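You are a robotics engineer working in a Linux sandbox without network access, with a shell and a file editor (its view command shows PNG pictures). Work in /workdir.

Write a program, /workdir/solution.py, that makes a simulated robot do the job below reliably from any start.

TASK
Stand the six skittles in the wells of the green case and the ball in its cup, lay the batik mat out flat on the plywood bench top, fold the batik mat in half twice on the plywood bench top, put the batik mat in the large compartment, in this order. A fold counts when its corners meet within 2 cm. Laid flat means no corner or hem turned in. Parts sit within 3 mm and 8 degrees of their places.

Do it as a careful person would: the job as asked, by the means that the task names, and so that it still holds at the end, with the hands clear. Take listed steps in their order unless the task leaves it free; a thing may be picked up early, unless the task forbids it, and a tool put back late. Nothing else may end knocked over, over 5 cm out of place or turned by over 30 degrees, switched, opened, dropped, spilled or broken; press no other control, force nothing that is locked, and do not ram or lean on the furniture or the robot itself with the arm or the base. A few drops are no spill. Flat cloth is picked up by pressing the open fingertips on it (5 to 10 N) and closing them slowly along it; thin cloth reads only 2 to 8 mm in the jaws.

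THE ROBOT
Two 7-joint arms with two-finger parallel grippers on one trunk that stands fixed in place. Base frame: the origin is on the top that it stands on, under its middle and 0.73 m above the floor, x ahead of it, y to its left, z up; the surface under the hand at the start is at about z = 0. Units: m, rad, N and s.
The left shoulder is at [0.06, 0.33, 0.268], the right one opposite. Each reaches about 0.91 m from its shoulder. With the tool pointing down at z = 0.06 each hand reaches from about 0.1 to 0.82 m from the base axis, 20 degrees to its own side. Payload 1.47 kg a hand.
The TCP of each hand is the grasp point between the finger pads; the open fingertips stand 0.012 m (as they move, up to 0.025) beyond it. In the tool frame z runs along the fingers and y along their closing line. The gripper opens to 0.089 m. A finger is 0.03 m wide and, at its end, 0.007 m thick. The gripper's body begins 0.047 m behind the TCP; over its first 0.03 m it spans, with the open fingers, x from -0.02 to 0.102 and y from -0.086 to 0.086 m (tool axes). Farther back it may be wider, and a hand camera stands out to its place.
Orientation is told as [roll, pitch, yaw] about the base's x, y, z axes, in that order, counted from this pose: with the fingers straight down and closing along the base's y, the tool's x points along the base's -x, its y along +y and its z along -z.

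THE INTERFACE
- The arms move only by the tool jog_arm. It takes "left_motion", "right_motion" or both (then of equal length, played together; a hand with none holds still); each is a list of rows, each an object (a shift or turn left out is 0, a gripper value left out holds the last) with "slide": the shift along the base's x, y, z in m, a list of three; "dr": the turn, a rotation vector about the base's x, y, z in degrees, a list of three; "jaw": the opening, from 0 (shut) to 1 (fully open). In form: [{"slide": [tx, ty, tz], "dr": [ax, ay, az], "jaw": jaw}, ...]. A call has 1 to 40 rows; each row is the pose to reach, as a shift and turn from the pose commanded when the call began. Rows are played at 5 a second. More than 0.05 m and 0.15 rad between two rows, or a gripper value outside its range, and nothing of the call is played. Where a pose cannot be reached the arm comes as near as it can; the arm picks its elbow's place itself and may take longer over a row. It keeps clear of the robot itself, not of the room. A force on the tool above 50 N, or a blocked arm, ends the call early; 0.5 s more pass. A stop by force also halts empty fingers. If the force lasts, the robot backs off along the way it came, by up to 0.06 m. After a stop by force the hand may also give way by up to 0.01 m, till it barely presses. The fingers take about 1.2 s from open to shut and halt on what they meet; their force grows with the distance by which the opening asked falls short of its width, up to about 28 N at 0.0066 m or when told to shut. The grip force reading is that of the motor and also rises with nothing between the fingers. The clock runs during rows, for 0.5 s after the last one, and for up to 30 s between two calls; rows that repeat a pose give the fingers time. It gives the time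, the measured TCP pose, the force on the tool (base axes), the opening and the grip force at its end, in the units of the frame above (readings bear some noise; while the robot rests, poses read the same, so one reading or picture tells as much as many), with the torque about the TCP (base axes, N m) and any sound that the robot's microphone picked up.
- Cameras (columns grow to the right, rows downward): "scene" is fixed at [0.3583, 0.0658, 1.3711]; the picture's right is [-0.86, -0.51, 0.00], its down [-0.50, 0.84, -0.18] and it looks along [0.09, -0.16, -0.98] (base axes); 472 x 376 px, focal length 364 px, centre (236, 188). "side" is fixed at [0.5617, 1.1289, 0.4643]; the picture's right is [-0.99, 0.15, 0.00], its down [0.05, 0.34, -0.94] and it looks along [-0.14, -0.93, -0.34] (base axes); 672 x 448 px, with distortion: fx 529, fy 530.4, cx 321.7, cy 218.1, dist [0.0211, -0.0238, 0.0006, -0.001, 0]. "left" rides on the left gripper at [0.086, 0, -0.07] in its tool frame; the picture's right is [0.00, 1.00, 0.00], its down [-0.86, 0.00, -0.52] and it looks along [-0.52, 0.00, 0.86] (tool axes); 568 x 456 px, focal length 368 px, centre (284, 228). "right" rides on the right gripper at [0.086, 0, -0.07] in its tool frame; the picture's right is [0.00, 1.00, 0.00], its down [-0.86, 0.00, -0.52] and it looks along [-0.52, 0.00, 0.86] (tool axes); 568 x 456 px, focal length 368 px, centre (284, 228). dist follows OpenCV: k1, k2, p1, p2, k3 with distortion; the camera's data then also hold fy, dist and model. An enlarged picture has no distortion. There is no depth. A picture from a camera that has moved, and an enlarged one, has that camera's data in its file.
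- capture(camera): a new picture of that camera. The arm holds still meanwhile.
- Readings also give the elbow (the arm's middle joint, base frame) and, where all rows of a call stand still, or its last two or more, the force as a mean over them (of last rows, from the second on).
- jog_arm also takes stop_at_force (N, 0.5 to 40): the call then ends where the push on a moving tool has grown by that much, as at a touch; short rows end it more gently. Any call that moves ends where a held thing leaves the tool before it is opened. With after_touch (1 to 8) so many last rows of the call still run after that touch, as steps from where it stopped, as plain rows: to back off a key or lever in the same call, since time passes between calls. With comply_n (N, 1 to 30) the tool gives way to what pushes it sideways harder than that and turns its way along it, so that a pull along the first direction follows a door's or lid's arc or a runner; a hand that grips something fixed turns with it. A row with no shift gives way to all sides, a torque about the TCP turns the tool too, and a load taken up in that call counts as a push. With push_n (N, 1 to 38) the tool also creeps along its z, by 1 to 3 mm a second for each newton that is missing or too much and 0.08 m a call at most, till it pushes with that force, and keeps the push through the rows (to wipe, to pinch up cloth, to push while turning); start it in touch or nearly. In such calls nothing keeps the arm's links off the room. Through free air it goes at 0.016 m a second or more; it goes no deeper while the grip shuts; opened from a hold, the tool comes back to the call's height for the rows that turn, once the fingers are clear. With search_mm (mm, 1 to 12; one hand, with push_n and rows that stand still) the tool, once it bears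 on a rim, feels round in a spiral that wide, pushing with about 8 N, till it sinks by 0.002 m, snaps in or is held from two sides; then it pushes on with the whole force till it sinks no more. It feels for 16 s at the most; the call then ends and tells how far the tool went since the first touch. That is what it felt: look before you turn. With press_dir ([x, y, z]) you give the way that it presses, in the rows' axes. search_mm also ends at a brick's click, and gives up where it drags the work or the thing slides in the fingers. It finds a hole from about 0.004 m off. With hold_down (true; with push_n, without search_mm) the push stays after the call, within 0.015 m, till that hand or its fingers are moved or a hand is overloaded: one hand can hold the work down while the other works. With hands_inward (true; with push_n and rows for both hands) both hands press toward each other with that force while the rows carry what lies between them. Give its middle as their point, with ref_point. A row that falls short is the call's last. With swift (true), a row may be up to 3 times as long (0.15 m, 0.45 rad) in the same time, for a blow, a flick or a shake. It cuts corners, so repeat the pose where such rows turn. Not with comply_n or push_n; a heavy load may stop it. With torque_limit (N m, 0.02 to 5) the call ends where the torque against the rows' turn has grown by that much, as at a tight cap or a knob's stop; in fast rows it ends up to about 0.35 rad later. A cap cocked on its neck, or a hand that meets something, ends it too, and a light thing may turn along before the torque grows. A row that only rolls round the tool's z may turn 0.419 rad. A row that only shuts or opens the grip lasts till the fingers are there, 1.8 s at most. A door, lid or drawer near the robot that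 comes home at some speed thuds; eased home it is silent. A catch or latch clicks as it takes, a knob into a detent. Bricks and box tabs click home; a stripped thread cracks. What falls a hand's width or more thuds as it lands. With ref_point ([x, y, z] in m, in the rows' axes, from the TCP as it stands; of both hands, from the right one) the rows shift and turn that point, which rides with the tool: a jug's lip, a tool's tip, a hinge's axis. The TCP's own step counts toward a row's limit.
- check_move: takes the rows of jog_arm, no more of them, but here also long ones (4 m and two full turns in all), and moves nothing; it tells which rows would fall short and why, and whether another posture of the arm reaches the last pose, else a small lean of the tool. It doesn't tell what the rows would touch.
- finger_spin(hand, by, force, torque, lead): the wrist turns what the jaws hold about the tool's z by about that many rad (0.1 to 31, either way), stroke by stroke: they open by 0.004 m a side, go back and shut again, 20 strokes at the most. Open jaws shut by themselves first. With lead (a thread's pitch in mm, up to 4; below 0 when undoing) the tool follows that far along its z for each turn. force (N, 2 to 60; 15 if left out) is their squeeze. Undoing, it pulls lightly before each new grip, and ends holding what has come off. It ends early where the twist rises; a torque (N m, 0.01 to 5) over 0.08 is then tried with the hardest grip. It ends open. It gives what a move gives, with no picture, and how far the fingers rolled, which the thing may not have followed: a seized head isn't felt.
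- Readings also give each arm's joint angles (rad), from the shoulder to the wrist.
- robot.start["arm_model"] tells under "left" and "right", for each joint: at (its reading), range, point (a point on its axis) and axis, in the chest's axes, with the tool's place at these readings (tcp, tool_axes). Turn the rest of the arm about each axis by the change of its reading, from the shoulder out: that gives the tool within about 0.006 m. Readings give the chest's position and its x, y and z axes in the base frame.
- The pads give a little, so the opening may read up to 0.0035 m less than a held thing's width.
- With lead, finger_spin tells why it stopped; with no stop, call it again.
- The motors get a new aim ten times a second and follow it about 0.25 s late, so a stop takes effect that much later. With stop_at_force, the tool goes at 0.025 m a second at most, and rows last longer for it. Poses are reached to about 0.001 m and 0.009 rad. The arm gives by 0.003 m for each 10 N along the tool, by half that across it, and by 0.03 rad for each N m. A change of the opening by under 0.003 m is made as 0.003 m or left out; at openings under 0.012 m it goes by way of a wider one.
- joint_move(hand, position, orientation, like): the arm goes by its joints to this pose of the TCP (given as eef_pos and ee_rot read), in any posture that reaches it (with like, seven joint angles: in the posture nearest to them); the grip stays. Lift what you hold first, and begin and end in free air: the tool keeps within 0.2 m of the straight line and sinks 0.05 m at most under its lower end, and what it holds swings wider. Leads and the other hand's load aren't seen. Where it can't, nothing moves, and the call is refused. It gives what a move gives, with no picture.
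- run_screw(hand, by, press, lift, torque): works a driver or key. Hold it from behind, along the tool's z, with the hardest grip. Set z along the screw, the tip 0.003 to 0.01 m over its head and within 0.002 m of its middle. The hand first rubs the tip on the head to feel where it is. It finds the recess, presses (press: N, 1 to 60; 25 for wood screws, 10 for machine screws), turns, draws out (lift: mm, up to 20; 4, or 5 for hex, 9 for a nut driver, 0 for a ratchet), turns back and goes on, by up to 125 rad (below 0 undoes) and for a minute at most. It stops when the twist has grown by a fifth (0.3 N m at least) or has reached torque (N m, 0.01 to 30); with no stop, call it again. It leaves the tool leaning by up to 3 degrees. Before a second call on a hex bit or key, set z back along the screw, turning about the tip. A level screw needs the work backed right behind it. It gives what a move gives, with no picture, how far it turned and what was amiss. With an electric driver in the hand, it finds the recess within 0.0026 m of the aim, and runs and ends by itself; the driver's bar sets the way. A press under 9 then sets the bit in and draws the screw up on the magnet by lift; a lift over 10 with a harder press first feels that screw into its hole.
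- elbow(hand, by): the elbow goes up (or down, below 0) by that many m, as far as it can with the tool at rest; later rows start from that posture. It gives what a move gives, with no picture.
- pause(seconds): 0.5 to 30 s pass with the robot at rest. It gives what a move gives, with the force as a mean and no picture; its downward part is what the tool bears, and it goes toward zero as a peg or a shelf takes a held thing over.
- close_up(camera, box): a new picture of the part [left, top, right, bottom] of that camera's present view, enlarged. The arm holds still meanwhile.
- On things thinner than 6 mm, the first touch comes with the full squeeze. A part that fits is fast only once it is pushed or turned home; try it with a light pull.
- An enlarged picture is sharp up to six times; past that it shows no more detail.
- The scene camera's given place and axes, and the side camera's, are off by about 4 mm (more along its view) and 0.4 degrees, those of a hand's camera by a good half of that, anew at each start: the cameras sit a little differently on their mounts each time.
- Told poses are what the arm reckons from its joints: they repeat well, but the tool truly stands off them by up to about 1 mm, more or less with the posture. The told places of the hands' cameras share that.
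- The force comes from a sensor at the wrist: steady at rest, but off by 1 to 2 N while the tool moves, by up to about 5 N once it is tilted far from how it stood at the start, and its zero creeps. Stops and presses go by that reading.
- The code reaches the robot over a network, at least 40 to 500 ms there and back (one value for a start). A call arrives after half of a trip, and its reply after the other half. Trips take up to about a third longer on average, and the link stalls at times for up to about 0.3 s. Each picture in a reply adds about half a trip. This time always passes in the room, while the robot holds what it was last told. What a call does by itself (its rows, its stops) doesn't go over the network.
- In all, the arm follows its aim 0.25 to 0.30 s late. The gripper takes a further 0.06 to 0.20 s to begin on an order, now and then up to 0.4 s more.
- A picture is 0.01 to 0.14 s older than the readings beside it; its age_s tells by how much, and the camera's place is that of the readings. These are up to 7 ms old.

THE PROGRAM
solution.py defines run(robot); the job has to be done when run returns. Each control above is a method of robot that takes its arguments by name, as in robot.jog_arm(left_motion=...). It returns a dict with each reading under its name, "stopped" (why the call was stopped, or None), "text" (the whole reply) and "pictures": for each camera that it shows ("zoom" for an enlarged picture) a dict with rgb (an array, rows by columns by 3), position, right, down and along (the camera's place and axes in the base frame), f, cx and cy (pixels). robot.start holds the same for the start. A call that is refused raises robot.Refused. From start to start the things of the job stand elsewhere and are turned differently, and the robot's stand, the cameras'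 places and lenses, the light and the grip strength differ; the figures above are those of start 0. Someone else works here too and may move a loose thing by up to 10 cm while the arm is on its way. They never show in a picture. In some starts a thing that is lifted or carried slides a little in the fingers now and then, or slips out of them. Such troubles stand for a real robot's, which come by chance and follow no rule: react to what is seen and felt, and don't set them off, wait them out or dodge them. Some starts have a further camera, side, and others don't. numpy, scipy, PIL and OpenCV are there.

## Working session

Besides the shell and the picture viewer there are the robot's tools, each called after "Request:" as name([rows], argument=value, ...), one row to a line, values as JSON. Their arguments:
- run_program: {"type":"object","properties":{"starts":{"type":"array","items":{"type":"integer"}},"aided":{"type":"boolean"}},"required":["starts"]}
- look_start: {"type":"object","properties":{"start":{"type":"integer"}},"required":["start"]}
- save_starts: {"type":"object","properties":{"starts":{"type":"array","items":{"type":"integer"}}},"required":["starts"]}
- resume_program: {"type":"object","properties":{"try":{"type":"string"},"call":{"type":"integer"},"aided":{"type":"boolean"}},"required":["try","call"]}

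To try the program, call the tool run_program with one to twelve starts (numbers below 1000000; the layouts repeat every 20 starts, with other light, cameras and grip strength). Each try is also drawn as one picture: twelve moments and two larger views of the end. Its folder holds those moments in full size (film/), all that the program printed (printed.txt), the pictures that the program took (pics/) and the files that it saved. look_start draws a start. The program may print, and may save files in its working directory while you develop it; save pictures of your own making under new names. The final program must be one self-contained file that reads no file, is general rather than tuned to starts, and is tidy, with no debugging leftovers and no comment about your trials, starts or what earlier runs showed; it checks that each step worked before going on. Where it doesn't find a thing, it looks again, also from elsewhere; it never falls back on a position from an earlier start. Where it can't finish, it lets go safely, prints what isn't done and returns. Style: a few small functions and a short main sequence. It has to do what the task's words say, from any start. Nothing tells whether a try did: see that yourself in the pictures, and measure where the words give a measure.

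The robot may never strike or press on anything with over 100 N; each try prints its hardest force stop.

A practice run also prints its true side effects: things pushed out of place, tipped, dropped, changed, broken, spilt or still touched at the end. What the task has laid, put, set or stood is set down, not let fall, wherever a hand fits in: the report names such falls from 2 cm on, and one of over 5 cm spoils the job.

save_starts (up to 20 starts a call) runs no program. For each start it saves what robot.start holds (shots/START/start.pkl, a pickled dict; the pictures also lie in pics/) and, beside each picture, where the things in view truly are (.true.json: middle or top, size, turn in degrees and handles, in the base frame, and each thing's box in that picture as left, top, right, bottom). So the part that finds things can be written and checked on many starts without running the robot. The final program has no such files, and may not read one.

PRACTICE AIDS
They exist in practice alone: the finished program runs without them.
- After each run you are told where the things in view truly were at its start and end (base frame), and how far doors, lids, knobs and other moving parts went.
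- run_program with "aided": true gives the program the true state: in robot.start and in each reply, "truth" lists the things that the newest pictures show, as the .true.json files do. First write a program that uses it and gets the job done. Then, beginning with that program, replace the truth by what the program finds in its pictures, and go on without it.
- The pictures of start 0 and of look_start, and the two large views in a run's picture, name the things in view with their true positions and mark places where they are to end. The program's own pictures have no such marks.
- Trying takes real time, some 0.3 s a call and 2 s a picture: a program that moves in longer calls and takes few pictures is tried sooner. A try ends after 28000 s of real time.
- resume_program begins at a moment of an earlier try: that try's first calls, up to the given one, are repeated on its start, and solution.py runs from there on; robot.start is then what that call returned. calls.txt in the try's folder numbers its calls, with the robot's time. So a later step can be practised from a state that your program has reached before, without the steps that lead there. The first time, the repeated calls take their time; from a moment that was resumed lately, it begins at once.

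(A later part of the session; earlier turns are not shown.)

```bash
cd /workdir/dev; cat parts/o_spread.py parts/p_fold.py
```

```text
class Spreading(Cloth):
    """Laying the mat out flat."""

    def sides(self, view):
        """The mat's rectangle, with its long sides running left as nearly like those of the site as can be."""
        frame, half = view.rectangle()
        return Frame(frame.origin, frame.ahead * np.sign(frame.ahead @ self.site.ahead)), half

    def trail(self, hand):
        """Let the mat hang from one hand and draw it out along the bench."""
        arm, lane, s = self.rig.arms[hand], self.lanes[hand], SIDE[hand]
        def pose(place, z, lean=0.0):
            return {hand: (at(place, z), tool(arm.outward(place), lean, arm.outward(place)))}
        self.rig.rise([hand], 0.16)
        self.held[hand] = Pinch(self.held[hand].spot, s)
        self.carry(pose(lane.origin, 0.36, 0.2), pose(lane(0, -s * 0.2), 0.51, 0.8), pose(lane(0, s * 0.05), 0.27),
                   {hand: (at(lane(0, s * 0.24), 0.1), self.held[hand].axes(-s * lane.left))})

    def put_down(self, span):
        """Lay the mat down from both hands, its lower end pointing away from the robot."""
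        self.rig.rise(HANDS, 0.12)
        self.lay(span, 0.235, -1, -0.12, 0.05)

    def set_down(self):
        """After a mishap: draw out on the bench what the hands still hold, and take them away."""
        rig = self.rig
        for hand in [hand for hand in self.held if not self.holds(hand)]:
            del self.held[hand]
            rig.jaws({hand: 0.05})
            rig.park(hand)
        if any(rig.place(hand)[2] > UNROLL_Z + 0.02 for hand in self.held):
            if len(self.held) == 2:
                self.put_down(min(self.span(), 0.35))
            else:
                self.trail(*self.held)
        if self.held:
            self.let_go(*self.held)

    def first_pinch(self, view):
        """The hand and the pinch to begin with: a free corner, else a hem far from the middle, else a tuft."""
        order = np.argsort(-np.linalg.norm(view.outline - view.middle, axis=1))
        for spot in [c for c in view.corners if c.clean] + [view.spot(tip) for tip in view.outline[order[::20]]]:
            for hand in sorted(HANDS, key=lambda hand: self.rig.arms[hand].radius(spot.tip)):
                if self.reaches(hand, spot):
                    return hand, self.easier(hand, Pinch(spot, 1))
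        cells = view.places(np.argwhere(view.mask)[::25, ::-1])
        walls = np.linalg.norm(cells[:, None] - self.kit.case.world(WALLS)[::4, :2], axis=2).min(1)
        room = np.minimum(walls, view.read(ndimage.distance_transform_edt(view.mask), cells) * view.cell)
        return "left", self.easier("left", TuftPinch(Spot(cells[room.argmax()], self.kit.case.ahead), 1, 0.0))

    def tail(self, holder):
        """The spot of a trailed mat that is to be taken next, and how far it lies from the holding hand."""
        view, hand = self.look(self.lanes[holder].origin), self.rig.place(holder)[:2]
        reach = np.linalg.norm(view.outline - hand, axis=1)
        corners = [c for c in view.corners if c.score > 0.8 and gap(c.tip, hand) > reach.max() - (0.1 if c.clean else 0.03)]
        spot = max(corners, key=lambda c: gap(c.tip, hand) + 0.1 * c.clean, default=view.spot(view.outline[reach.argmax()]))
        log("tail", spot.tip, spot.score, spot.alone, gap(spot.tip, hand))
        return spot, gap(spot.tip, hand)

    def take_peak(self, span):
        """With a diagonal held, lay the mat down so that its other corners stick out, and change to one."""
        self.put_down(span)
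        view = self.look(self.site(-0.04, 0))
        choices = [(gap(c.tip, self.rig.place(OTHER[hand])[:2]), hand, c) for c in view.corners for hand in HANDS
                   if self.reaches(hand, c) and self.site.local(c.tip)[0] > -0.02]
        choices = [choice for choice in choices if choice[0] > SHORT + 0.02]
        if choices:
            _, hand, corner = max(choices, key=lambda choice: choice[0] + 0.2 * choice[2].score + 0.05 * choice[2].alone)
            self.let_go(hand)
            self.take({hand: Pinch(corner, SIDE[hand], facing=(-1, -SIDE[hand]))})
            return hand

    def find_edge(self, view):
        """Go from corner to corner till the hands hold the ends of a long edge; gives their distance."""
        holder, pinch = self.first_pinch(view)
        self.take({holder: pinch})
        if (abs(self.kit.case.local(view.outline)) < HALF_CASE).all(1).any():
            self.rig.rise([holder], 0.42)
        for _ in range(5):
            self.trail(holder)
            tail, length = self.tail(holder)
            holder = OTHER[holder]
            self.take({holder: Pinch(tail, SIDE[holder])})
            if length > 0.35:
                span = self.stretch()
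                if span > LONG + 0.005:
                    holder = self.take_peak(span - 0.03) or holder
                    span = self.stretch()
                if abs(span - LONG + 0.03) < 0.035:
                    return span
                self.put_down(span - 0.03)
            self.let_go(OTHER[holder])
            self.rig.park(OTHER[holder])
        raise Trouble("no edge of the mat could be found")

    def take_edge(self, view):
        """Take the better long edge of a mat that lies open; gives the way to draw it, or None if none is in reach."""
        frame, (short, long) = self.sides(view)
        outline = frame.local(view.outline)
        def flaws(way):
            hem = np.linspace((way * short, -long), (way * short, long), 21)
            gaps = np.linalg.norm(hem[:, None] - outline, axis=2).min(1)
            return gaps.max() + gaps.mean() - 0.02 * view.hemmed(frame.world(np.c_[hem, gaps])[:, :2], -way * frame.ahead).mean()
        for way in sorted((1, -1), key=flaws):
            spots = {hand: Spot(frame(way * short, s * (long - 0.045)), -way * frame.ahead) for hand, s in SIDE.items()}
            if frame.ahead @ self.site.ahead > 0.6 and all(self.reaches(*item) for item in spots.items()):
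                self.take({hand: HemPinch(spot, way, 0.03, (-way, 0)) for hand, spot in spots.items()})
                return way

    def smooth(self, view):
        """Stroke out the corners, which pinches leave bowed or turned up."""
        frame, (short, long) = self.sides(view)
        for way in (1, -1):
            spots = {hand: Spot(frame(way * short, s * long), -way * frame.ahead - s * frame.left) for hand, s in SIDE.items()}
            spots = {hand: spot for hand, spot in spots.items() if self.reaches(hand, spot)}
            if spots:
                self.comb(spots)

    def flatten(self, view):
        """Take the mat by a long edge, draw it onto the site and smooth its corners."""
        self.choose_sites()
        way = view.lies_open() and self.take_edge(view)
        span = self.stretch() if way else self.find_edge(view)
        self.lay(span - 0.01, 0.275, way or 1, (way or 1) * 0.125)
        true_mat("laid")
        self.let_go(*HANDS)
        self.rig.park(*HANDS)
        view = self.look(self.site.origin)
        shape(view, "spread")
        if view.lies_flat(slack=2.5):
            self.smooth(view)


class Folding(Spreading):
    """Folding the flat mat."""

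    def fold_lengthwise(self, view):
        """Lift the mat by its long middle line, so that the long edges meet, and draw it down again."""
        frame, (short, long) = self.sides(view)
        pinches = {hand: RidgePinch(End(frame(0, s * long), -s * frame.left, short), s, 0.024) for hand, s in SIDE.items()}
        for pinch in pinches.values():
            pinch.offset = 0.0035 * frame.ahead       # the lower half takes the longer way round the crease
        self.take(pinches)
        self.carry({hand: (at(self.rig.place(hand), 0.175), None) for hand in HANDS}, step=0.02)
        self.lay(self.span() - 0.002, 0.127, -1, -0.04, 0.036)
        self.let_go(*HANDS)

    def fold_across(self, view):
        """Turn the right end of the folded mat over onto its left end."""
        frame, (short, long) = self.sides(view)
        pinch = StackPinch(End(frame(0, -long), frame.left, short), -1, 0.032, 2)
        self.take({"right": pinch})
        start, target = self.rig.place("right")[:2], End(pinch.spot.tip + 2 * long * frame.left, -frame.left, short)
        def arc(*stations):
            end = target.tip + (pinch.depth + 0.011) * target.inward + 0.005 * frame.ahead
            return ({"right": (at(start + share * (end - start), z), None)} for share, z in stations)
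        self.carry(*arc((0.2, 0.11), (0.5, 0.17), (0.7, 0.16)), step=0.025)
        target = self.look_from("right", target, MatView.match_end)
        self.carry(*arc((0.9, 0.11), (1.0, 0.07)), step=0.02)
        zoom(self.rig, "scene", at(frame(0, 0.05), 0), 0.2); self.rig.picture("right"); true_mat("held")
        self.let_go("right")
```

```bash
cd /workdir/dev; cat parts/q_pack.py parts/r_main.py parts/z_dev.py main_all.py main_x13.py xlib.py mk.sh
```

```text
# ---------------------------------------------------------------- putting the mat away

LEAD = 0.073                          # how far the hand that holds the folded mat is ahead of its middle
PLATE = np.array([(a, b) for a in np.linspace(-0.11, 0.1, 8) for b in (-0.075, 0, 0.075)])


def glide(stations, step=0.02):
    """Close stations along the lines between the given ones. Each is the mat's x, y and heading, and the hand's z."""
    legs = [np.linspace(a, b, 2 + int(max(gap(a[:2], b[:2]) / step, abs(a[2] - b[2]) / 0.1, abs(a[3] - b[3]) / step)))[1:]
            for a, b in zip(stations, stations[1:])]
    return np.vstack(legs)


def footprints(stations):
    """The points that the folded mat covers at each station."""
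    ahead = heading(stations[:, 2]).T[:, None]
    return stations[:, None, :2] + PLATE[:, :1] * ahead + PLATE[:, 1:] * ahead[..., ::-1] * (-1, 1)


class Packing(Folding):
    """Sliding the folded mat over the case's wall into the compartment, since its layers would part if it hung."""

    def off_case(self, points):
        return (abs(self.kit.case.local(points)) - HALF_CASE).max(-1)

    def ways_in(self, start):
        """Pairs of paths: over the bench to a place before the case, and from there into the compartment."""
        case = self.kit.case
        for way in (1, -1):
            goal = Frame(case(*COMPARTMENT), way * case.ahead)
            end = start[2] + wrap(bearing(goal.ahead) - start[2])
            last = [np.r_[goal(-0.04, 0), end, 0.07], np.r_[goal(0.012, 0), end, 0.05]]
            if gap(start[:2], goal.origin) < 0.14 and abs(end - start[2]) < 0.8:
                yield start[None], glide([start, *last[int(goal.local(start[:2])[0] > -0.05):]])
            for slant, back, side in itertools.product(np.radians(np.arange(-60, 61, 10)), (0.12, 0.07, 0.02), (-0.02, 0, 0.02)):
                angle = start[2] + wrap(end + slant - start[2])
                forward = np.r_[heading(angle), 0, 0]
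                bend = np.r_[goal(-back, side), angle, 0.085] - LEAD * forward
                approach = bend - np.arange(0.03, 0.4, 0.01)[:, None] * forward
                stage = approach[np.argmax(self.off_case(footprints(approach)).min(1) > 0.025)] * (1, 1, 1, 0) + (0, 0, 0, 0.04)
                rise = np.r_[stage[:3], 0.085] + 0.025 * forward
                entry = glide([stage, rise, bend, *(station + (0, 0, angle - slant - end, 0) for station in last)])
                for via in ([], [np.r_[self.site.origin, angle, 0.04]]):
                    yield glide([start, *via, stage]), entry

    def cost(self, transfer, entry):
        """How awkward a way in is: by what the mat would brush, and by the turns and the reach that it takes."""
        path = np.vstack([transfer, entry])
        points, turns = footprints(path), abs(np.diff(path[:, 2]))
        parts = np.linalg.norm(self.kit.case.local(points)[..., None, :] - np.vstack([WELLS, CUP]), axis=-1).min()
        bumps = len(transfer) > 1 and self.off_case(points[:len(transfer)]).min() < 0.012
        astray = (self.bench.room_at(points) == 0) & (self.off_case(points) > 0.03)
        reach = self.rig.arms["left"].radius(path[:, :2] + LEAD * heading(path[:, 2]).T)
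        return (10 * bumps + 100 * max(0.035 - parts, 0) + 3 * astray.mean(1).max() + 5 * max(reach.max() - 0.7, 0)
                + 0.1 * turns.sum() + turns[len(transfer):].sum() ** 2 + 0.005 * len(path))

    def poses(self, pinch, path):
        return [self.rig.arms["left"].leaning(at(np.r_[x, y] + LEAD * heading(angle), z), pinch.axes(-heading(angle)))
                for x, y, angle, z in path]

    def plan(self, pinch, start):
        """The hand's poses along the best way in that the arm can follow; this also settles the camera's side."""
        arm = self.rig.arms["left"]
        heads = self.kit.case.world(np.vstack([hoop(well, 0.012, z)[::6] for well in WELLS for z in (0.05, 0.08)]))
        for paths in sorted(self.ways_in(start), key=lambda paths: self.cost(*paths))[:40]:
            for pinch.camera in (-1, 1):
                transfer, entry = (self.poses(pinch, path) for path in paths)
                if (all(hand_clearance(pose, 0.03, heads) > 0.01 for pose in entry)
                        and arm.posture(pinch.pose(SAFE_Z), self.rig.joints("left"), [pinch.pose(0.02), *transfer, *entry]) is not None):
                    log("plan", pinch.camera, round(self.cost(*paths), 2), paths[0][-1], np.degrees([start[2], paths[0][-1][2], paths[1][-1][2]]), len(transfer), len(entry))
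                    return transfer, entry
        raise Trouble("there is no way to slide the mat into the case")

    def crease(self, view):
        """The middle of the folded mat's closed end, where the print runs up to the edge."""
        frame, (short, long) = view.rectangle()
        def border(way):
            return np.nanmean(view.read(view.blue, np.array([frame(a, way * (long - b)) for a in np.linspace(-0.04, 0.04, 20)
                                                             for b in np.linspace(0.004, 0.024, 8)])))
        way = min((1, -1), key=border)
        log("crease", way, border(way), border(-way))
        return End(frame(0, way * long), -way * frame.left, short)

    def put_away(self, view):
        """Take the folded mat by its last crease and slide it into the compartment."""
        self.kit.survey()
        end = self.crease(view)
        pinch = StackPinch(end, 1, 0.036, 4)
        transfer, entry = self.plan(pinch, np.r_[end.tip + (LEAD + 0.03) * end.inward, bearing(-end.inward), 0.04])
        self.take({"left": pinch}, {"left": [pinch.pose(0.02), *transfer, *entry]})
        self.carry(*({"left": pose} for pose in transfer))
        true_mat("staged")
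        if not self.kit.unmoved():
            raise Trouble("the case has been moved")
        self.carry(*({"left": pose} for pose in entry))
        self.let_go("left", width=0.033)

    def lies_inside(self, view):
        return (abs(self.kit.case.local(view.outline) - COMPARTMENT) < HALF_COMPARTMENT + 0.002).all()


# ---------------------------------------------------------------- the job

def stow(mat):
    """Take the mat through its steps. One that goes wrong is done again, from the start if it undid the one before."""
    steps = [("laid out flat", mat.flatten, MatView.lies_flat),
             ("folded once", mat.fold_lengthwise, lambda view: view.lies_folded(SHORT / 2, LONG)),
             ("folded twice", mat.fold_across, lambda view: view.lies_folded(SHORT / 2, LONG / 2)),
             ("in its compartment", mat.put_away, mat.lies_inside)]
    mat.choose_sites()
    view, done = mat.look(), 0
    for _ in range(24):
        name, step, check = steps[done]
        try:
            step(view)
        except Trouble as trouble:
            print(f"Looking again, since {trouble}.")
            mat.set_down()
        mat.rig.park(*HANDS)
        view = mat.look()
        note(mat, view, done, check(view))
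        if check(view):
            done += 1
        elif done and not steps[done - 1][2](view):
            done = 0
        if done == len(steps):
            return
    raise Trouble(f"the mat is not {steps[done][0]}")


def run(robot):
    rig = Rig(robot)
    kit = Kit(rig)
    mat = Packing(rig, kit)
    try:
        kit.fill()
        stow(mat)
        kit.fill()
        print("Done: the skittles, the ball and the folded mat are in the case.")
    except Trouble as trouble:
        print(f"Not done: {trouble}.")

# ================================================================ DEV
import pickle, os
np.set_printoptions(precision=3, suppress=True, linewidth=170)
DEV = {"n": 0, "truth": None, "rig": None}
def log(*a): print("  ", *a)
_order = Rig.order
def _dev_order(self, name, **k):
    DEV["n"] += 1
    r = _order(self, name, **k)
    if r.get("truth"): DEV["truth"] = r["truth"]
    if "left_eef_pos" in r:
        hs = [h for h in HANDS if h + "_motion" in k or k.get("hand") == h]
        extra = [l for l in r["text"].split("\n") if not l.startswith(("left_", "right_", "chest", "clock", "left joints", "right joints", "truth", "hardest", "stops so"))]
        print(f"#{DEV['n']} t{r['clock']} {name[:5]}", *[f"{h[0].upper()} {np.round(r[h+'_eef_pos'],3)} r{np.degrees(r[h+'_ee_rot']).round().astype(int)} F{r[h+'_ft_force']} o{r[h+'_opening']*1000:.1f} c{self.arms[h].clearance(self.joints(h)):.2f} s{self.arms[h].swivel(self.joints(h)):.1f}" for h in hs], *extra)
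    elif r.get("pictures"): print(f"#{DEV['n']} pic {k}")
    return r
Rig.order = _dev_order
def dev_rig(robot, start=None):
    if "arm_model" not in robot.start or "chest position" not in robot.start:
        base = pickle.load(open(f"/workdir/shots/{start or int(os.getcwd().split('start')[-1]) % 20}/start.pkl", "rb"))
        robot.start.setdefault("arm_model", base["arm_model"]); robot.start.setdefault("chest position", base["chest position"])
    for c in ("scene", *HANDS):
        if c not in robot.start.setdefault("pictures", {}): robot.start["pictures"][c] = robot.capture(camera=c)["pictures"][c]
    if "left_eef_pos" not in robot.start: robot.start.update({k: v for k, v in robot.pause(seconds=0.5).items() if k != "pictures"})
    DEV["truth"] = robot.start.get("truth"); DEV["start"] = int(os.getcwd().split("start")[-1]) if "start" in os.getcwd() else 0
    return Rig(robot)
def true_mat(tag=""):
    for t in DEV["truth"] or []:
        if "mat" in t["name"]:
            print("   MAT", tag, t["own_corners"], "open", t["lies_open"], "top", t["top_z"], {k: v for k, v in t.items() if k not in ("name", "own_corners", "lies_open", "top_z", "corners", "centre", "box")}); return np.array(t["own_corners"])
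def show(view, tag=""):
    log(tag, "area %.4f" % getattr(view, "area", 0), "whole", getattr(view, "whole", None), [(c.tip.round(3).tolist(), round(np.degrees(bearing(c.inward))), round(c.score, 2), bool(c.alone)) for c in view.corners]); true_mat()
def zoom(rig, cam, p, r):
    c = rig.scene if cam == "scene" else DEV.setdefault("side", None) or rig.order("capture", camera="side")["pictures"]["side"]
    if cam == "side": DEV["side"] = c
    (u, v), w = project(c, np.array(p, float)), c["f"] * r / ((np.array(p) - c["position"]) @ c["along"])
    H, W = c["rgb"].shape[:2]
    return rig.order("close_up", camera=cam, box=[int(max(0, u - w * W / H)), int(max(0, v - w)), int(min(W, u + w * W / H)), int(min(H, v + w))])["pictures"]["zoom"]
job = run
NOTES = []
def main(robot):
    import traceback, sys
    with open("log.txt", "w", buffering=1) as f:
        out, sys.stdout = sys.stdout, f
        try: note = work(robot)
        except Exception as e: traceback.print_exc(file=f); note = repr(e)
        sys.stdout = out
    print(note)
run = main
def true_compartment():
    import json
    t = [t for t in json.load(open(f"/workdir/shots/{DEV['start'] % 20}/pics/000_scene.true.json"))["things"] if "compartment" in t["name"]][0]
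    return Frame(t["top"][:2], heading(np.radians(t["yaw"])))
def shape(view, tag):
    f, half = view.rectangle(); c = true_mat(tag); fl = view.flaws()
    log(tag, "sides", (2000 * half).round().astype(int), "area %.3f" % (view.area / LONG / SHORT), "flaws", (fl[0].ravel() * 1000).round().astype(int), round(fl[1] * 1000), "bare", round(1000 * view.bare_stretch()),
        "true", None if c is None else [(np.r_[f.local(p[:2]), p[2]] * 1000).round().astype(int).tolist() for p in c], "gaps", None if c is None else (1000 * np.sort([gap(a, b) for a in c for b in c])[4::2]).round().astype(int))
def true_parts(kit, near=None):
    T = DEV["truth"] or []
    for t in T:
        if "case" in t["name"] and near is None: print("   CASE", t["centre"], t["yaw"])
        if ("skittle" in t["name"] or "ball" in t["name"]) and (gap(t["centre"][:2], near[:2]) < 0.02 if near is not None else t["tilt"] > 1 and "ball" not in t["name"]):
            print("   TRUE", t["name"], t["centre"], "tilt", t["tilt"], t["foot_top_z"], near)
def note(mat, view, done, ok):
    rig = mat.rig; shape(view, f"step{done}"); log("call", DEV["n"]); c = true_mat()
    NOTES.append("SFGP"[done] + ("" if ok else "!"))
    if c is not None and done:
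        g = lambda c: (1000 * np.sort([gap(a, b) for a in c for b in c])[4::2]).round().astype(int)[[0, 1, 5, 5][done]]
        NOTES[-1] += f"{g(c)}/{g(c[:, :2])}"
    if done >= 2 and DEV.get("closeups"):
        rig.travel({"left": rig.arms["left"].leaning(at(view.middle, 0.2), tool(rig.arms["left"].outward(view.middle)))}); rig.picture("left"); rig.park("left")
    if rig.now["clock"] > DEV.get("limit", 1e9): raise Trouble("dev time limit")
def full(robot):
    dev_rig(robot); job(robot)
    return " ".join(NOTES) + " | " + " ".join(l.strip()[:70] for l in open("log.txt") if l.startswith(("Trying", "Looking", "Not done", "Done")))[:400]
DEV.update(closeups=True, limit=1100)
work = full
def work(robot):
    rig = dev_rig(robot); kit = Kit(rig); kit.survey(); mat = Packing(rig, kit); mat.choose_sites(); view = mat.look(); shape(view, "before")
    for k, step in ((2, mat.fold_across), (3, mat.put_away)):
        step(view); rig.park(*HANDS); view = mat.look(); DEV["closeups"] = True; note(mat, view, k, view.lies_folded(SHORT / 2, LONG / 2))
    return NOTES, mat.lies_inside(view)
def peek(rig, p, r=0.13):
    try: zoom(rig, "side", p, r)
    except Exception as e: log("no side", e)
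def play(rig, hand, poses, widths, **options):
    place, axes = rig.pose(hand)
    rows = [{"slide": (p - place).tolist(), "dr": np.degrees(turn_between(axes, rot)).tolist(), "jaw": float(np.clip(w / FULL_OPENING, 0, 1))} for (p, rot), w in zip(poses, widths)]
    r = rig.order("jog_arm", **{hand + "_motion": rows}, **options)
    log("moment", np.round(np.array(r[hand + "_moment"]) @ rig.pose(hand)[1], 3))
    return not r["stopped"]
def gather(mat, hand, pinch, h, force=7, margin=0.009):
    rig = mat.rig; inward = pinch.spot.inward
    rig.travel({hand: pinch.pose(0.17)}, {hand: [pinch.pose(z) for z in (0.1, 0.02, 0.1, 0.17)]}, 0.04)
    pinch.spot = mat.look_from(hand, pinch.spot, pinch.find); inward = pinch.spot.inward
    inner = pinch.spot.tip + pinch.depth * inward
    def pose(w, z):
        w = max(w, 0.008); lean = np.arcsin(h / (w + 0.007)); axes = tool(bearing(inward) + pinch.camera * RIGHT_ANGLE, lean, bearing(inward))
        return at(inner - (w / 2 + FINGERTIP * np.sin(lean)) * inward, z), axes
    w0 = pinch.depth + margin
    rig.go({hand: pose(w0, 0.055)}, {hand: pose(w0, TOUCH_Z + 0.005)}, step=0.03, width=w0)
    play(rig, hand, [rig.pose(hand)] * 5, [w0] * 5, push_n=force)
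    z = rig.place(hand)[2]; ws = list(np.linspace(w0, 0, 11)[1:]) + [0, 0]
    play(rig, hand, [pose(w, z) for w in ws], ws, push_n=force)
    mat.held[hand] = pinch
    rig.move({hand: (at(rig.place(hand), 0.045), pinch.axes(inward))}, width=0.0)
def corners(rig, frame, tag, pic=True):
    if pic: rig.picture("right")
    c = np.array([t for t in DEV["truth"] if "mat" in t["name"]][0]["own_corners"])
    print("RES", tag, [(np.r_[frame.local(p[:2]), p[2]] * 1000).round().astype(int).tolist() for p in c], round(1000 * max(gap(a, b) for a in c for b in c)))
def results(): return "".join(l for l in open("log.txt") if "RES" in l)
#!/bin/bash
# mk.sh main.py : solution = parts + dev hooks + given main
cd /workdir; cat dev/parts/[a-y]_*.py dev/parts/z_dev.py "$1" > solution.py; python3 -c "import ast;ast.parse(open('solution.py').read())"; date
```

```bash
cd /workdir/dev; cat parts/d_bench.py parts/e_caseview.py parts/f_kit.py
```

```text
# ---------------------------------------------------------------- the bench

class Bench(Plan):
    """The free part of the bench top, from the scene camera."""

    def __init__(self, rig, picture):
        super().__init__(picture, (0.5, 0.0), 0.7, z=0.005, cell=0.004)
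        self.arms = rig.arms
        wood = ((abs(self.u) < 0.12) & (abs(self.v) < 0.1) & (self.light > 30)).astype(np.uint8)
        wood = cv2.morphologyEx(wood, cv2.MORPH_OPEN, disc(5))
        x, y = np.moveaxis(self.places(np.indices(wood.shape)[::-1].transpose(1, 2, 0)), -1, 0)
        free = cv2.fillConvexPoly(np.zeros_like(wood), cv2.convexHull(cv2.findNonZero(wood)), 1)
        free &= (x > 0.125) & (y > WALL_Y) & (y < rig.arms["left"].shoulder[1] + 0.04)
        coloured = ((self.u > 0.25) & (self.v < 0.33 * self.u) & (self.light > 20)).astype(np.uint8)
        for blob in cv2.findContours(cv2.morphologyEx(coloured, cv2.MORPH_OPEN, disc(2)),
                                     cv2.RETR_EXTERNAL, cv2.CHAIN_APPROX_SIMPLE)[0]:
            cv2.fillConvexPoly(free, cv2.convexHull(blob), 0)
        self.room = ndimage.distance_transform_edt(free) * self.cell

    def room_at(self, places):
        return np.nan_to_num(self.read(self.room, np.atleast_2d(places)))

    def site(self, cover, grips, angles):
        """The frame (origin, ahead) with most room for the points in cover and easy reach to those in grips.

        The first of the angles is preferred."""
        x, y, angle = (g.ravel() for g in np.meshgrid(np.arange(0.2, 0.65, 0.01), np.arange(-0.35, 0.25, 0.01),
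                                                      np.radians(angles)))
        origin, ahead = np.c_[x, y], heading(angle).T
        margin = np.full(len(x), 0.06)
        for a, b in cover:
            margin = np.minimum(margin, self.room_at(origin + a * ahead + b * left_of(ahead.T).T) - 0.02)
        for hand, points in grips.items():
            for a, b in points:
                place = origin + a * ahead + b * left_of(ahead.T).T
                own, other = (self.arms[h].radius(place) for h in (hand, OTHER[hand]))
                margin = np.minimum.reduce([margin, own - 0.25, 0.69 - own, other - 0.3, place[:, 1] - WALL_Y - 0.11])
        best = np.argmax(margin - 0.02 * abs(angle - np.radians(angles[0])))
        log("site", origin[best], np.degrees(angle[best]), "margin", margin[best])
        return Frame(origin[best], ahead[best])


class Frame:
    """A place and a direction on the bench."""

    def __init__(self, origin, ahead):
        self.origin, self.ahead, self.left = np.asarray(origin, float), unit(ahead), left_of(unit(ahead))

    def __call__(self, ahead, left):
        return self.origin + ahead * self.ahead + left * self.left

    def local(self, points):
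        return (np.asarray(points) - self.origin) @ np.c_[self.ahead, self.left]

    def world(self, points):
        """Points in space, given as ahead, left and height."""
        return np.c_[self.origin + points[:, :2] @ [self.ahead, self.left], points[:, 2]]

    def moved(self, change):
        return Frame(self.origin + change[:2], heading(bearing(self.ahead) + change[2]))


# ---------------------------------------------------------------- seeing the case

FLOOR_Z, WELL_Z, CUP_Z, RIM_Z = 0.004, 0.018, 0.0133, 0.023
WELLS = np.array([(-0.105, -0.1224), (-0.07, -0.0804), (-0.035, -0.1224), (0, -0.0804), (0.035, -0.1224), (0.07, -0.0804)])
CUP, COMPARTMENT = np.array([0.1063, -0.1183]), np.array([0, 0.049])
HALF_CASE, HALF_COMPARTMENT, DIVIDER = np.array([0.1335, 0.1485]), np.array([0.13, 0.097]), -0.0517
BALL_RADIUS = 0.016
CIRCLE = heading(np.linspace(0, 2 * np.pi, 48, endpoint=False)).T


def rail(a, b):
    return np.linspace(at(a, RIM_Z), at(b, RIM_Z), 60)


def hoop(middle, radius, z):
    return np.c_[middle + radius * CIRCLE, np.full(len(CIRCLE), z)]


CORNERS = HALF_CASE * [(1, 1), (-1, 1), (-1, -1), (1, -1)]
WALLS = np.vstack([*map(rail, CORNERS, np.roll(CORNERS, 1, 0)), rail((-HALF_CASE[0], DIVIDER), (HALF_CASE[0], DIVIDER))])
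RIDGES = np.vstack([WALLS, hoop(CUP, 0.0123, CUP_Z), *(hoop(well, 0.0143, WELL_Z) for well in WELLS)])


class Shape:
    """A turned part: its radius at each height over its foot, and where the fingers take it."""

    def __init__(self, heights, radii, grip, depth):
        self.heights = np.arange(0, heights[-1], 0.002)
        self.radii, self.grip = np.interp(self.heights, heights, radii), grip
        self.in_hand = np.array([0, 0, FINGERTIP - depth])

    def skin(self, extra=0.0):
        return np.vstack([hoop(0, radius + extra, z) for z, radius in zip(self.heights, self.radii)])

    def outline(self, eye, margin):
        """Pairs of points just outside and inside the outline that is seen from eye."""
        outer, inner = self.skin(margin), self.skin(-margin)
        shares = (self.heights - eye[2]) / (outer[:, 2:] - eye[2])
        rays = eye[:2] + shares[..., None] * (outer[:, None, :2] - eye[:2])
        clear = (np.linalg.norm(rays, axis=2) - self.radii).min(1) > 0.8 * margin
        return outer[clear], inner[clear]


SKITTLE = Shape((0, 0.002, 0.032, 0.039, 0.046, 0.052, 0.056, 0.065, 0.071, 0.074),
                (0.0115, 0.012, 0.012, 0.011, 0.0087, 0.0067, 0.006, 0.0083, 0.0075, 0.002), 0.065, 0.011)
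BALL = Shape(BALL_RADIUS * (1 - np.cos(np.linspace(0, np.pi, 30))), BALL_RADIUS * np.sin(np.linspace(0, np.pi, 30)), BALL_RADIUS, 0.006)


class CaseView:
    """The case and its parts in one picture."""

    def __init__(self, picture):
        self.picture = picture
        self.scale = picture["f"] / picture["position"][2]
        u, v, light = tints(picture)
        self.green = np.clip((u - v - 0.22) / 0.24, 0, 1) * (v < 0.2)
        self.red = np.clip((v - u - 0.1) / 0.6, 0, 1) * (u < 0)
        self.warm = np.clip((0.33 - u) / 0.24, 0, 1)
        self.glow = np.maximum(picture["rgb"][..., 0] - 1.05 * picture["rgb"][..., 2], 0)
        shade = np.log(cv2.GaussianBlur(picture["rgb"][..., 1].astype(np.float32), (0, 0), 0.7) + 8)
        shade *= cv2.medianBlur(self.green.astype(np.float32), 3) > 0.4
        self.ridges = np.clip(cv2.morphologyEx(shade, cv2.MORPH_TOPHAT, disc(0.003 * self.scale + 0.5)) / 0.2, 0, 1)

    def soft(self, image, blur):
        return cv2.GaussianBlur(image.astype(np.float32), (0, 0), blur * self.scale)

    def read(self, image, points, error=None):
        return sample(image, project(self.picture if error is None else remount(self.picture, error), points))

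    def blobs(self, mask, z):
        """The places and areas of the patches of a mask, the largest first."""
        _, _, stats, middles = cv2.connectedComponentsWithStats(mask.astype(np.uint8))
        order = 1 + np.argsort(-stats[1:, 4])
        return [(on_level(self.picture, middles[i], z), stats[i, 4] / self.scale ** 2) for i in order]

    def rough_case(self):
        """The case's outline as a frame, still turned by any number of right angles; or None."""
        mask = cv2.morphologyEx((self.green > 0.6).astype(np.uint8), cv2.MORPH_OPEN, disc(1))
        outlines = cv2.findContours(mask, cv2.RETR_EXTERNAL, cv2.CHAIN_APPROX_SIMPLE)[0]
        outline = max(outlines, key=cv2.contourArea, default=None)
        if outline is None or cv2.contourArea(cv2.convexHull(outline)) < 0.04 * self.scale ** 2:
            return None
        middle, _, angle = cv2.minAreaRect(np.float32(on_level(self.picture, outline[:, 0], RIM_Z) * 1000))
        return Frame(np.array(middle) / 1000, heading(np.radians(angle)))

    def fit_case(self, guesses, steps=4):
        """The case's frame within so many steps of the best of the guesses, or None if its ridges aren't there."""
        def match(image, case):
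            return np.nansum(self.read(image, case.world(RIDGES)))
        image = self.soft(self.ridges, 0.0025)
        shifts = 0.004 * np.arange(-steps, steps + 1)
        case = max((guess.moved((x, y, 0)) for guess in guesses for x in shifts for y in shifts), key=lambda c: match(image, c))
        for blur in (0.0025, 0.0008):
            image = self.soft(self.ridges, blur)
            case = case.moved(climb(lambda x: match(image, case.moved(x)), np.zeros(3), blur * np.array([1, 1, 8])))
        ridges, green = (self.read(image, case.world(RIDGES)) for image in (self.ridges, self.green))
        self.quality = np.nansum(ridges) / max(np.nansum(green), 80)
        return case if self.quality > 0.6 else None

    def fit_part(self, shape, foot, blur=0.003):
        """Where an upright part has its foot, near the given place and at its height; and how well it shows."""
        def contrast(image, place):
            shift = at(place, foot[2])
            return np.nansum(np.maximum(self.read(image, inner + shift) - self.read(image, outer + shift), 0)) / len(inner)
        colour = self.red if shape is BALL else self.warm
        for image, margin in ((self.soft(colour, blur), blur), (self.soft(self.glow, 0.0005), 0.0007)):
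            outer, inner = shape.outline(self.picture["position"] - foot, margin)
            foot = at(climb(lambda place: contrast(image, place), foot[:2], margin), foot[2])
        outer, inner = shape.outline(self.picture["position"] - foot, 0.0025)
        return foot, contrast(colour, foot[:2])

    def find_ball(self):
        """Where the ball lies, or None."""
        for place, area in self.blobs(self.red > 0.6, 0.022)[:1]:
            foot, score = self.fit_part(BALL, at(place, FLOOR_Z + 0.002))
            if area > 3e-4 and score > 0.5:
                return foot[:2]

    def find_skittles(self, case):
        """The feet of the skittles that stand in the case."""
        rim = project(self.picture, case.world(WALLS)).astype(np.int32)
        inside = cv2.fillConvexPoly(np.zeros(self.warm.shape, np.uint8), cv2.convexHull(rim), 1)
        wooden = cv2.morphologyEx((self.red > 0.6).astype(np.uint8), cv2.MORPH_OPEN, disc(0.006 * self.scale)) == 0
        depth = self.soft(ndimage.distance_transform_edt(inside * wooden * (self.warm > 0.5)) / self.scale, 0.002)
        feet = []
        for place, _ in self.blobs((depth > 0.006) & (depth == ndimage.maximum_filter(depth, int(0.03 * self.scale))), 0.03):
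            foot, score = self.fit_part(SKITTLE, at(place, FLOOR_Z))
            log("skittle", case.local(foot[:2]), round(score, 2))
            if score > 0.62 and all(gap(foot[:2], other) > 0.02 for other in feet):
                feet.append(foot[:2])
        return feet


def calibrate(views, case):
    """The case's frame and the error in a hand camera's mounting that fit pictures from several sides."""
    x = np.zeros(6)
    for blur in (0.003, 0.0015, 0.0008):
        images = [view.soft(view.ridges, blur) for view in views]
        def match(x):
            points = case.moved(x[:3]).world(RIDGES)
            return sum(np.nansum(view.read(image, points, x[3:])) for view, image in zip(views, images))
        x = climb(match, x, blur * np.array([1, 1, 5, 1, 1, 1]))
    return case.moved(x[:3]), x[3:]


# ---------------------------------------------------------------- the skittles and the ball

HAND_CAMERA, CAMERA_VIEW = np.array([0.086, 0, -0.07]), np.array([-0.517, 0, 0.856])


def hand_clearance(pose, width, points):
    """How far points stay from the fingers, the gripper's body and its camera."""
    local = (points - pose[0]) @ pose[1]
    local[:, 1] = abs(local[:, 1])
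    boxes = np.array([[(-0.015, width / 2, -1), (0.015, width / 2 + 0.007, FINGERTIP)],
                      [(-0.013, width / 2, -1), (0.013, width / 2 + 0.017, FINGERTIP - 0.012)],
                      [(-0.013, 0, -1), (0.013, 0.062, -0.022)],
                      [(-0.022, 0, -1), (0.022, 0.06, -0.046)],
                      [(-0.04, 0, -1), (0.04, 0.06, -0.075)],
                      [(0.065, 0, -1), (0.102, 0.03, -0.046)]])
    boxes[2:, 0, 1] = -1
    return np.maximum(boxes[:, None, 0] - local, local - boxes[:, None, 1]).max(2).min()


def distance_to_path(point, a, b):
    return gap(point, a + np.clip((point - a) @ (b - a) / max((b - a) @ (b - a), 1e-9), 0, 1) * (b - a))


class Kit:
    """Standing the skittles in their wells and the ball in its cup, with the left hand."""

    def __init__(self, rig):
        self.rig, self.arm = rig, rig.arms["left"]
        self.case, self.skittles, self.ball = None, [], None
        self.calibrated, self.load, self.in_hand = False, None, None

    def survey(self):
        """Find the case, and the parts in its frame, with the scene camera."""
        rig = self.rig
        rig.park(*HANDS)
        for _ in range(3):
            rough = CaseView(rig.picture("scene")).rough_case()
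            view = rough and CaseView(rig.close_up(rough.origin, 0.22))
            rough = view and view.rough_case()
            case = rough and view.fit_case([rough.moved((0, 0, k * RIGHT_ANGLE)) for k in range(4)])
            if case:
                skittles, ball = view.find_skittles(case), view.find_ball()
                self.case, self.skittles = case, [case.local(foot) for foot in skittles]
                self.ball = None if ball is None else case.local(ball)
                log("survey", case.origin, np.degrees(bearing(case.ahead)), view.quality, np.round(self.skittles, 4).tolist(), self.ball)
                true_parts(self)
                return
        raise Trouble("the case is not to be seen")

    def unmoved(self):
        """Whether the scene camera still sees the case where it was."""
        case = CaseView(self.rig.close_up(self.case.origin, 0.22)).fit_case([self.case], 0)
        log("unmoved", case and (case.origin - self.case.origin) * 1000)
        return case is not None and gap(case.origin, self.case.origin) < 0.01

    def look(self):
        """A picture from the hand, which also tells where exactly the case stands."""
        view = CaseView(self.rig.picture("left"))
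        case = view.fit_case([self.case], 0 if self.calibrated else 4)
        log("look", view.quality, case and ((case.origin - self.case.origin) * 1000, np.degrees(wrap(bearing(case.ahead) - bearing(self.case.ahead)))))
        if case is None:
            raise Trouble("the case is no longer where it was")
        self.case = case
        return view

    def calibrate(self):
        """Look at the wells from three sides, to learn how the hand's and the scene camera truly sit."""
        rig, rough, views = self.rig, self.case, []
        target = at(self.case(0, -0.06), RIM_Z)
        for side in (-1.6, 0.0, 1.6):
            axes = tool(self.arm.outward(target) + side, 0.25, self.arm.outward(target))
            for _ in range(3):
                place, axes = self.arm.leaning(target - axes @ (HAND_CAMERA + 0.24 * CAMERA_VIEW), axes)
            rig.travel({"left": (place, axes)})
            views.append(self.look())
        self.case, error = calibrate(views, self.case)
        rig.errors["left"] = rig.errors["left"] + error
        scene_axes = np.array([rig.scene[axis] for axis in ("right", "down", "along")])
        rig.errors["scene"] = scene_axes @ at(self.case.origin - rough.origin, 0)
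        self.calibrated = True
        log("calibrated", self.case.origin, np.degrees(bearing(self.case.ahead)), rig.errors["left"] * 1000, rig.errors["scene"] * 1000)

    def free_wells(self):
        return [well for well in WELLS if all(gap(well, skittle) > 0.009 for skittle in self.skittles)]

    def loose_skittles(self):
        return [skittle for skittle in self.skittles if all(gap(well, skittle) > 0.009 for well in WELLS)]

    def ball_in_cup(self):
        return self.ball is not None and gap(self.ball, CUP) < 0.008

    def route(self, foot, target):
        """The way for a part, in the case's frame, and the height its foot needs on it."""
        entry = np.array([target[0], DIVIDER + 0.02])
        others = [s for s in self.skittles + [self.ball] if s is not None and gap(s, foot) > 0.006]
        room = min((distance_to_path(s, *leg) for s in others for leg in ((foot, entry), (entry, target))), default=1)
        return ([entry, target], RIM_Z + 0.012) if room > 0.031 else ([target], 0.095)

    def ball_grip(self, foot, skittles):
        """The tool's axes that leave most room round the ball at this foot, and that room."""
        floor = np.vstack([hoop(foot, radius, FLOOR_Z) for radius in np.arange(0.01, 0.045, 0.004)])
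        walls = np.vstack([WALLS + at((x, y), z) for x in (-0.0015, 0.0015) for y in (-0.0015, 0.0015) for z in (0.001, -0.008)])
        things = self.case.world(np.vstack([floor, walls, *(SKITTLE.skin(0.003)[::5] + at(s, FLOOR_Z) for s in skittles)]))
        centre = at(self.case(*foot), FLOOR_Z + BALL_RADIUS + 0.005 * (gap(foot, CUP) < 0.005))
        choices = []
        for side in np.radians(np.arange(-140, 141, 7)):
            axes = self.arm.leaning(centre + 0.04 * UP, tool(self.arm.outward(centre) + side))[1]
            choices.append((min(hand_clearance((centre - axes @ BALL.in_hand, axes), 0.037, things), 0.006) - 3e-4 * abs(side), axes))
        return max(choices, key=lambda choice: choice[0])[::-1]

    def pose(self, shape, foot, z, axes):
        """The hand's pose when the part in it has its foot at a place in the case's frame."""
        return {"left": (at(self.case(*foot), z + shape.grip) - axes @ self.in_hand, axes)}

    def foot(self, shape):
        """Where the foot of the part in the hand is now."""
        place, axes = self.rig.pose("left")
        return place + axes @ self.in_hand - shape.grip * UP

    def learn_foot(self, shape, foot):
        self.in_hand = self.in_hand + (foot - self.foot(shape)) @ self.rig.pose("left")[1]

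    def holds(self, shape):
        width = 2 * np.interp(shape.grip, shape.heights, shape.radii)
        return width - 0.008 < self.rig.opening("left") < width + 0.004

    def pick(self, shape, foot, axes):
        """Take the part that stands at foot, as the hand's camera finds it."""
        rig, self.in_hand = self.rig, shape.in_hand
        rig.travel(self.pose(shape, foot, 0.115 - shape.grip, axes), {"left": [self.pose(shape, foot, FLOOR_Z, axes)["left"]]}, 0.07)
        seen, score = self.look().fit_part(shape, at(self.case(*foot), FLOOR_Z))
        log("pick", (self.case.local(seen[:2]) - foot) * 1000, score, seen)
        if score < 0.6 or gap(seen[:2], self.case(*foot)) > 0.012:
            raise Trouble("a part is no longer where it was")
        foot = self.case.local(seen[:2])
        rig.go(self.pose(shape, foot, 0.03, axes), step=0.01, width=0.037 if shape is BALL else 0.034)
        if not rig.move(self.pose(shape, foot, FLOOR_Z, axes), stop_at_force=6):
            raise Trouble("the fingers met something beside a part")
        rig.jaws({"left": 0.0}, rows=5, rest=2)
        if not self.holds(shape):
            raise Trouble("a part was not caught")
        self.load = shape, foot, axes
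        self.learn_foot(shape, seen)
        log("in hand", self.in_hand * 1000)
        return foot

    def carry(self, shape, *waypoints):
        self.rig.go(*waypoints, step=0.025)
        if not self.holds(shape):
            raise Trouble("a part slipped out of the fingers")

    def release(self):
        rig, self.load = self.rig, None
        width = rig.opening("left")
        rig.jaws({"left": max(width + 0.006, 0.028)}, rest=1)
        rig.move({"left": (rig.place("left") + 0.04 * UP, None)}, step=0.02)

    def put_back(self):
        """After a mishap: set a part that is still held down where it was taken, and let go."""
        rig = self.rig
        if self.load and self.holds(self.load[0]):
            shape, foot, axes = self.load
            rig.rise(["left"], SAFE_Z)
            if not self.unmoved():
                self.survey()
            rig.travel(self.pose(shape, foot, FLOOR_Z + 0.012, axes))
            rig.move(self.pose(shape, foot, FLOOR_Z - 0.001, axes), stop_at_force=4)
        if rig.place("left")[2] < SAFE_Z:
            self.release()

    def seat(self, shape, target, rest_z, axes):
        """Lower the held part into its place, aiming by the hand's camera, and let go."""
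        rig = self.rig
        for attempt in range(5):
            self.carry(shape, self.pose(shape, target, RIM_Z + 0.004, axes))
            seen, score = self.look().fit_part(shape, self.foot(shape), 0.0015)
            log("held", (seen - self.foot(shape)) * 1000, "tool", (seen - self.foot(shape)) @ axes * 1000, round(score, 2), "lean", round(np.degrees(np.arccos(-axes[2, 2]))))
            true_parts(self, self.foot(shape))
            if score > 0.35:
                self.learn_foot(shape, seen)
            self.carry(shape, self.pose(shape, target, WELL_Z + 0.004, axes))
            rig.move(self.pose(shape, target, rest_z - 0.001, axes), step=0.002, stop_at_force=4)
            log("short by", (self.foot(shape) - at(self.case(*target), rest_z)) * 1000)
            if self.foot(shape)[2] < rest_z + 0.008:
                return self.release()
            self.learn_foot(shape, at(self.foot(shape), WELL_Z - 0.001))
        raise Trouble("a part would not go into its place")

    def stand_skittle(self, well):
        foot = min(self.loose_skittles(), key=lambda s: (self.route(s, well)[1], gap(s, (0.13, 0.05))))
        stops, z = self.route(foot, well)
        far = at(max(self.case(*foot), self.case(*well), key=self.arm.radius), z + SKITTLE.grip)
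        axes = self.arm.leaning(far, tool(self.arm.outward(far)))[1]
        foot = self.pick(SKITTLE, foot, axes)
        self.carry(SKITTLE, *(self.pose(SKITTLE, stop, z, axes) for stop in (foot, *stops)))
        self.seat(SKITTLE, well, FLOOR_Z, axes)

    def cup_ball(self):
        (first, a), (last, b) = (self.ball_grip(foot, self.skittles) for foot in (self.ball, CUP))
        log("ball room", a, b)
        foot = self.pick(BALL, self.ball, first)
        self.carry(BALL, self.pose(BALL, foot, 0.09, first), self.pose(BALL, CUP, 0.09, last))
        self.seat(BALL, CUP, 0.008, last)

    def step(self):
        """Put one more part in its place; the ball goes last, unless the next skittle would bar its cup."""
        if len(self.skittles) < len(WELLS) or self.ball is None:
            raise Trouble("a part is missing")
        wells = self.free_wells()
        if not self.ball_in_cup():
            if not wells or self.ball_grip(CUP, self.skittles + wells[:1])[1] < self.ball_grip(CUP, [])[1] - 0.001:
                return self.cup_ball()
        self.stand_skittle(wells[0])

    def done(self):
        return not self.free_wells() and self.ball_in_cup()

    def fill(self):
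        """Put the parts in their places one by one, looking at the case after each."""
        for _ in range(18):
            try:
                self.survey()
                if self.done():
                    return
                if not self.calibrated:
                    self.calibrate()
                    self.survey()
                self.step()
            except Trouble as trouble:
                print(f"Trying again, since {trouble}.")
                self.put_back()
        raise Trouble("the skittles and the ball would not all go into their places")
```

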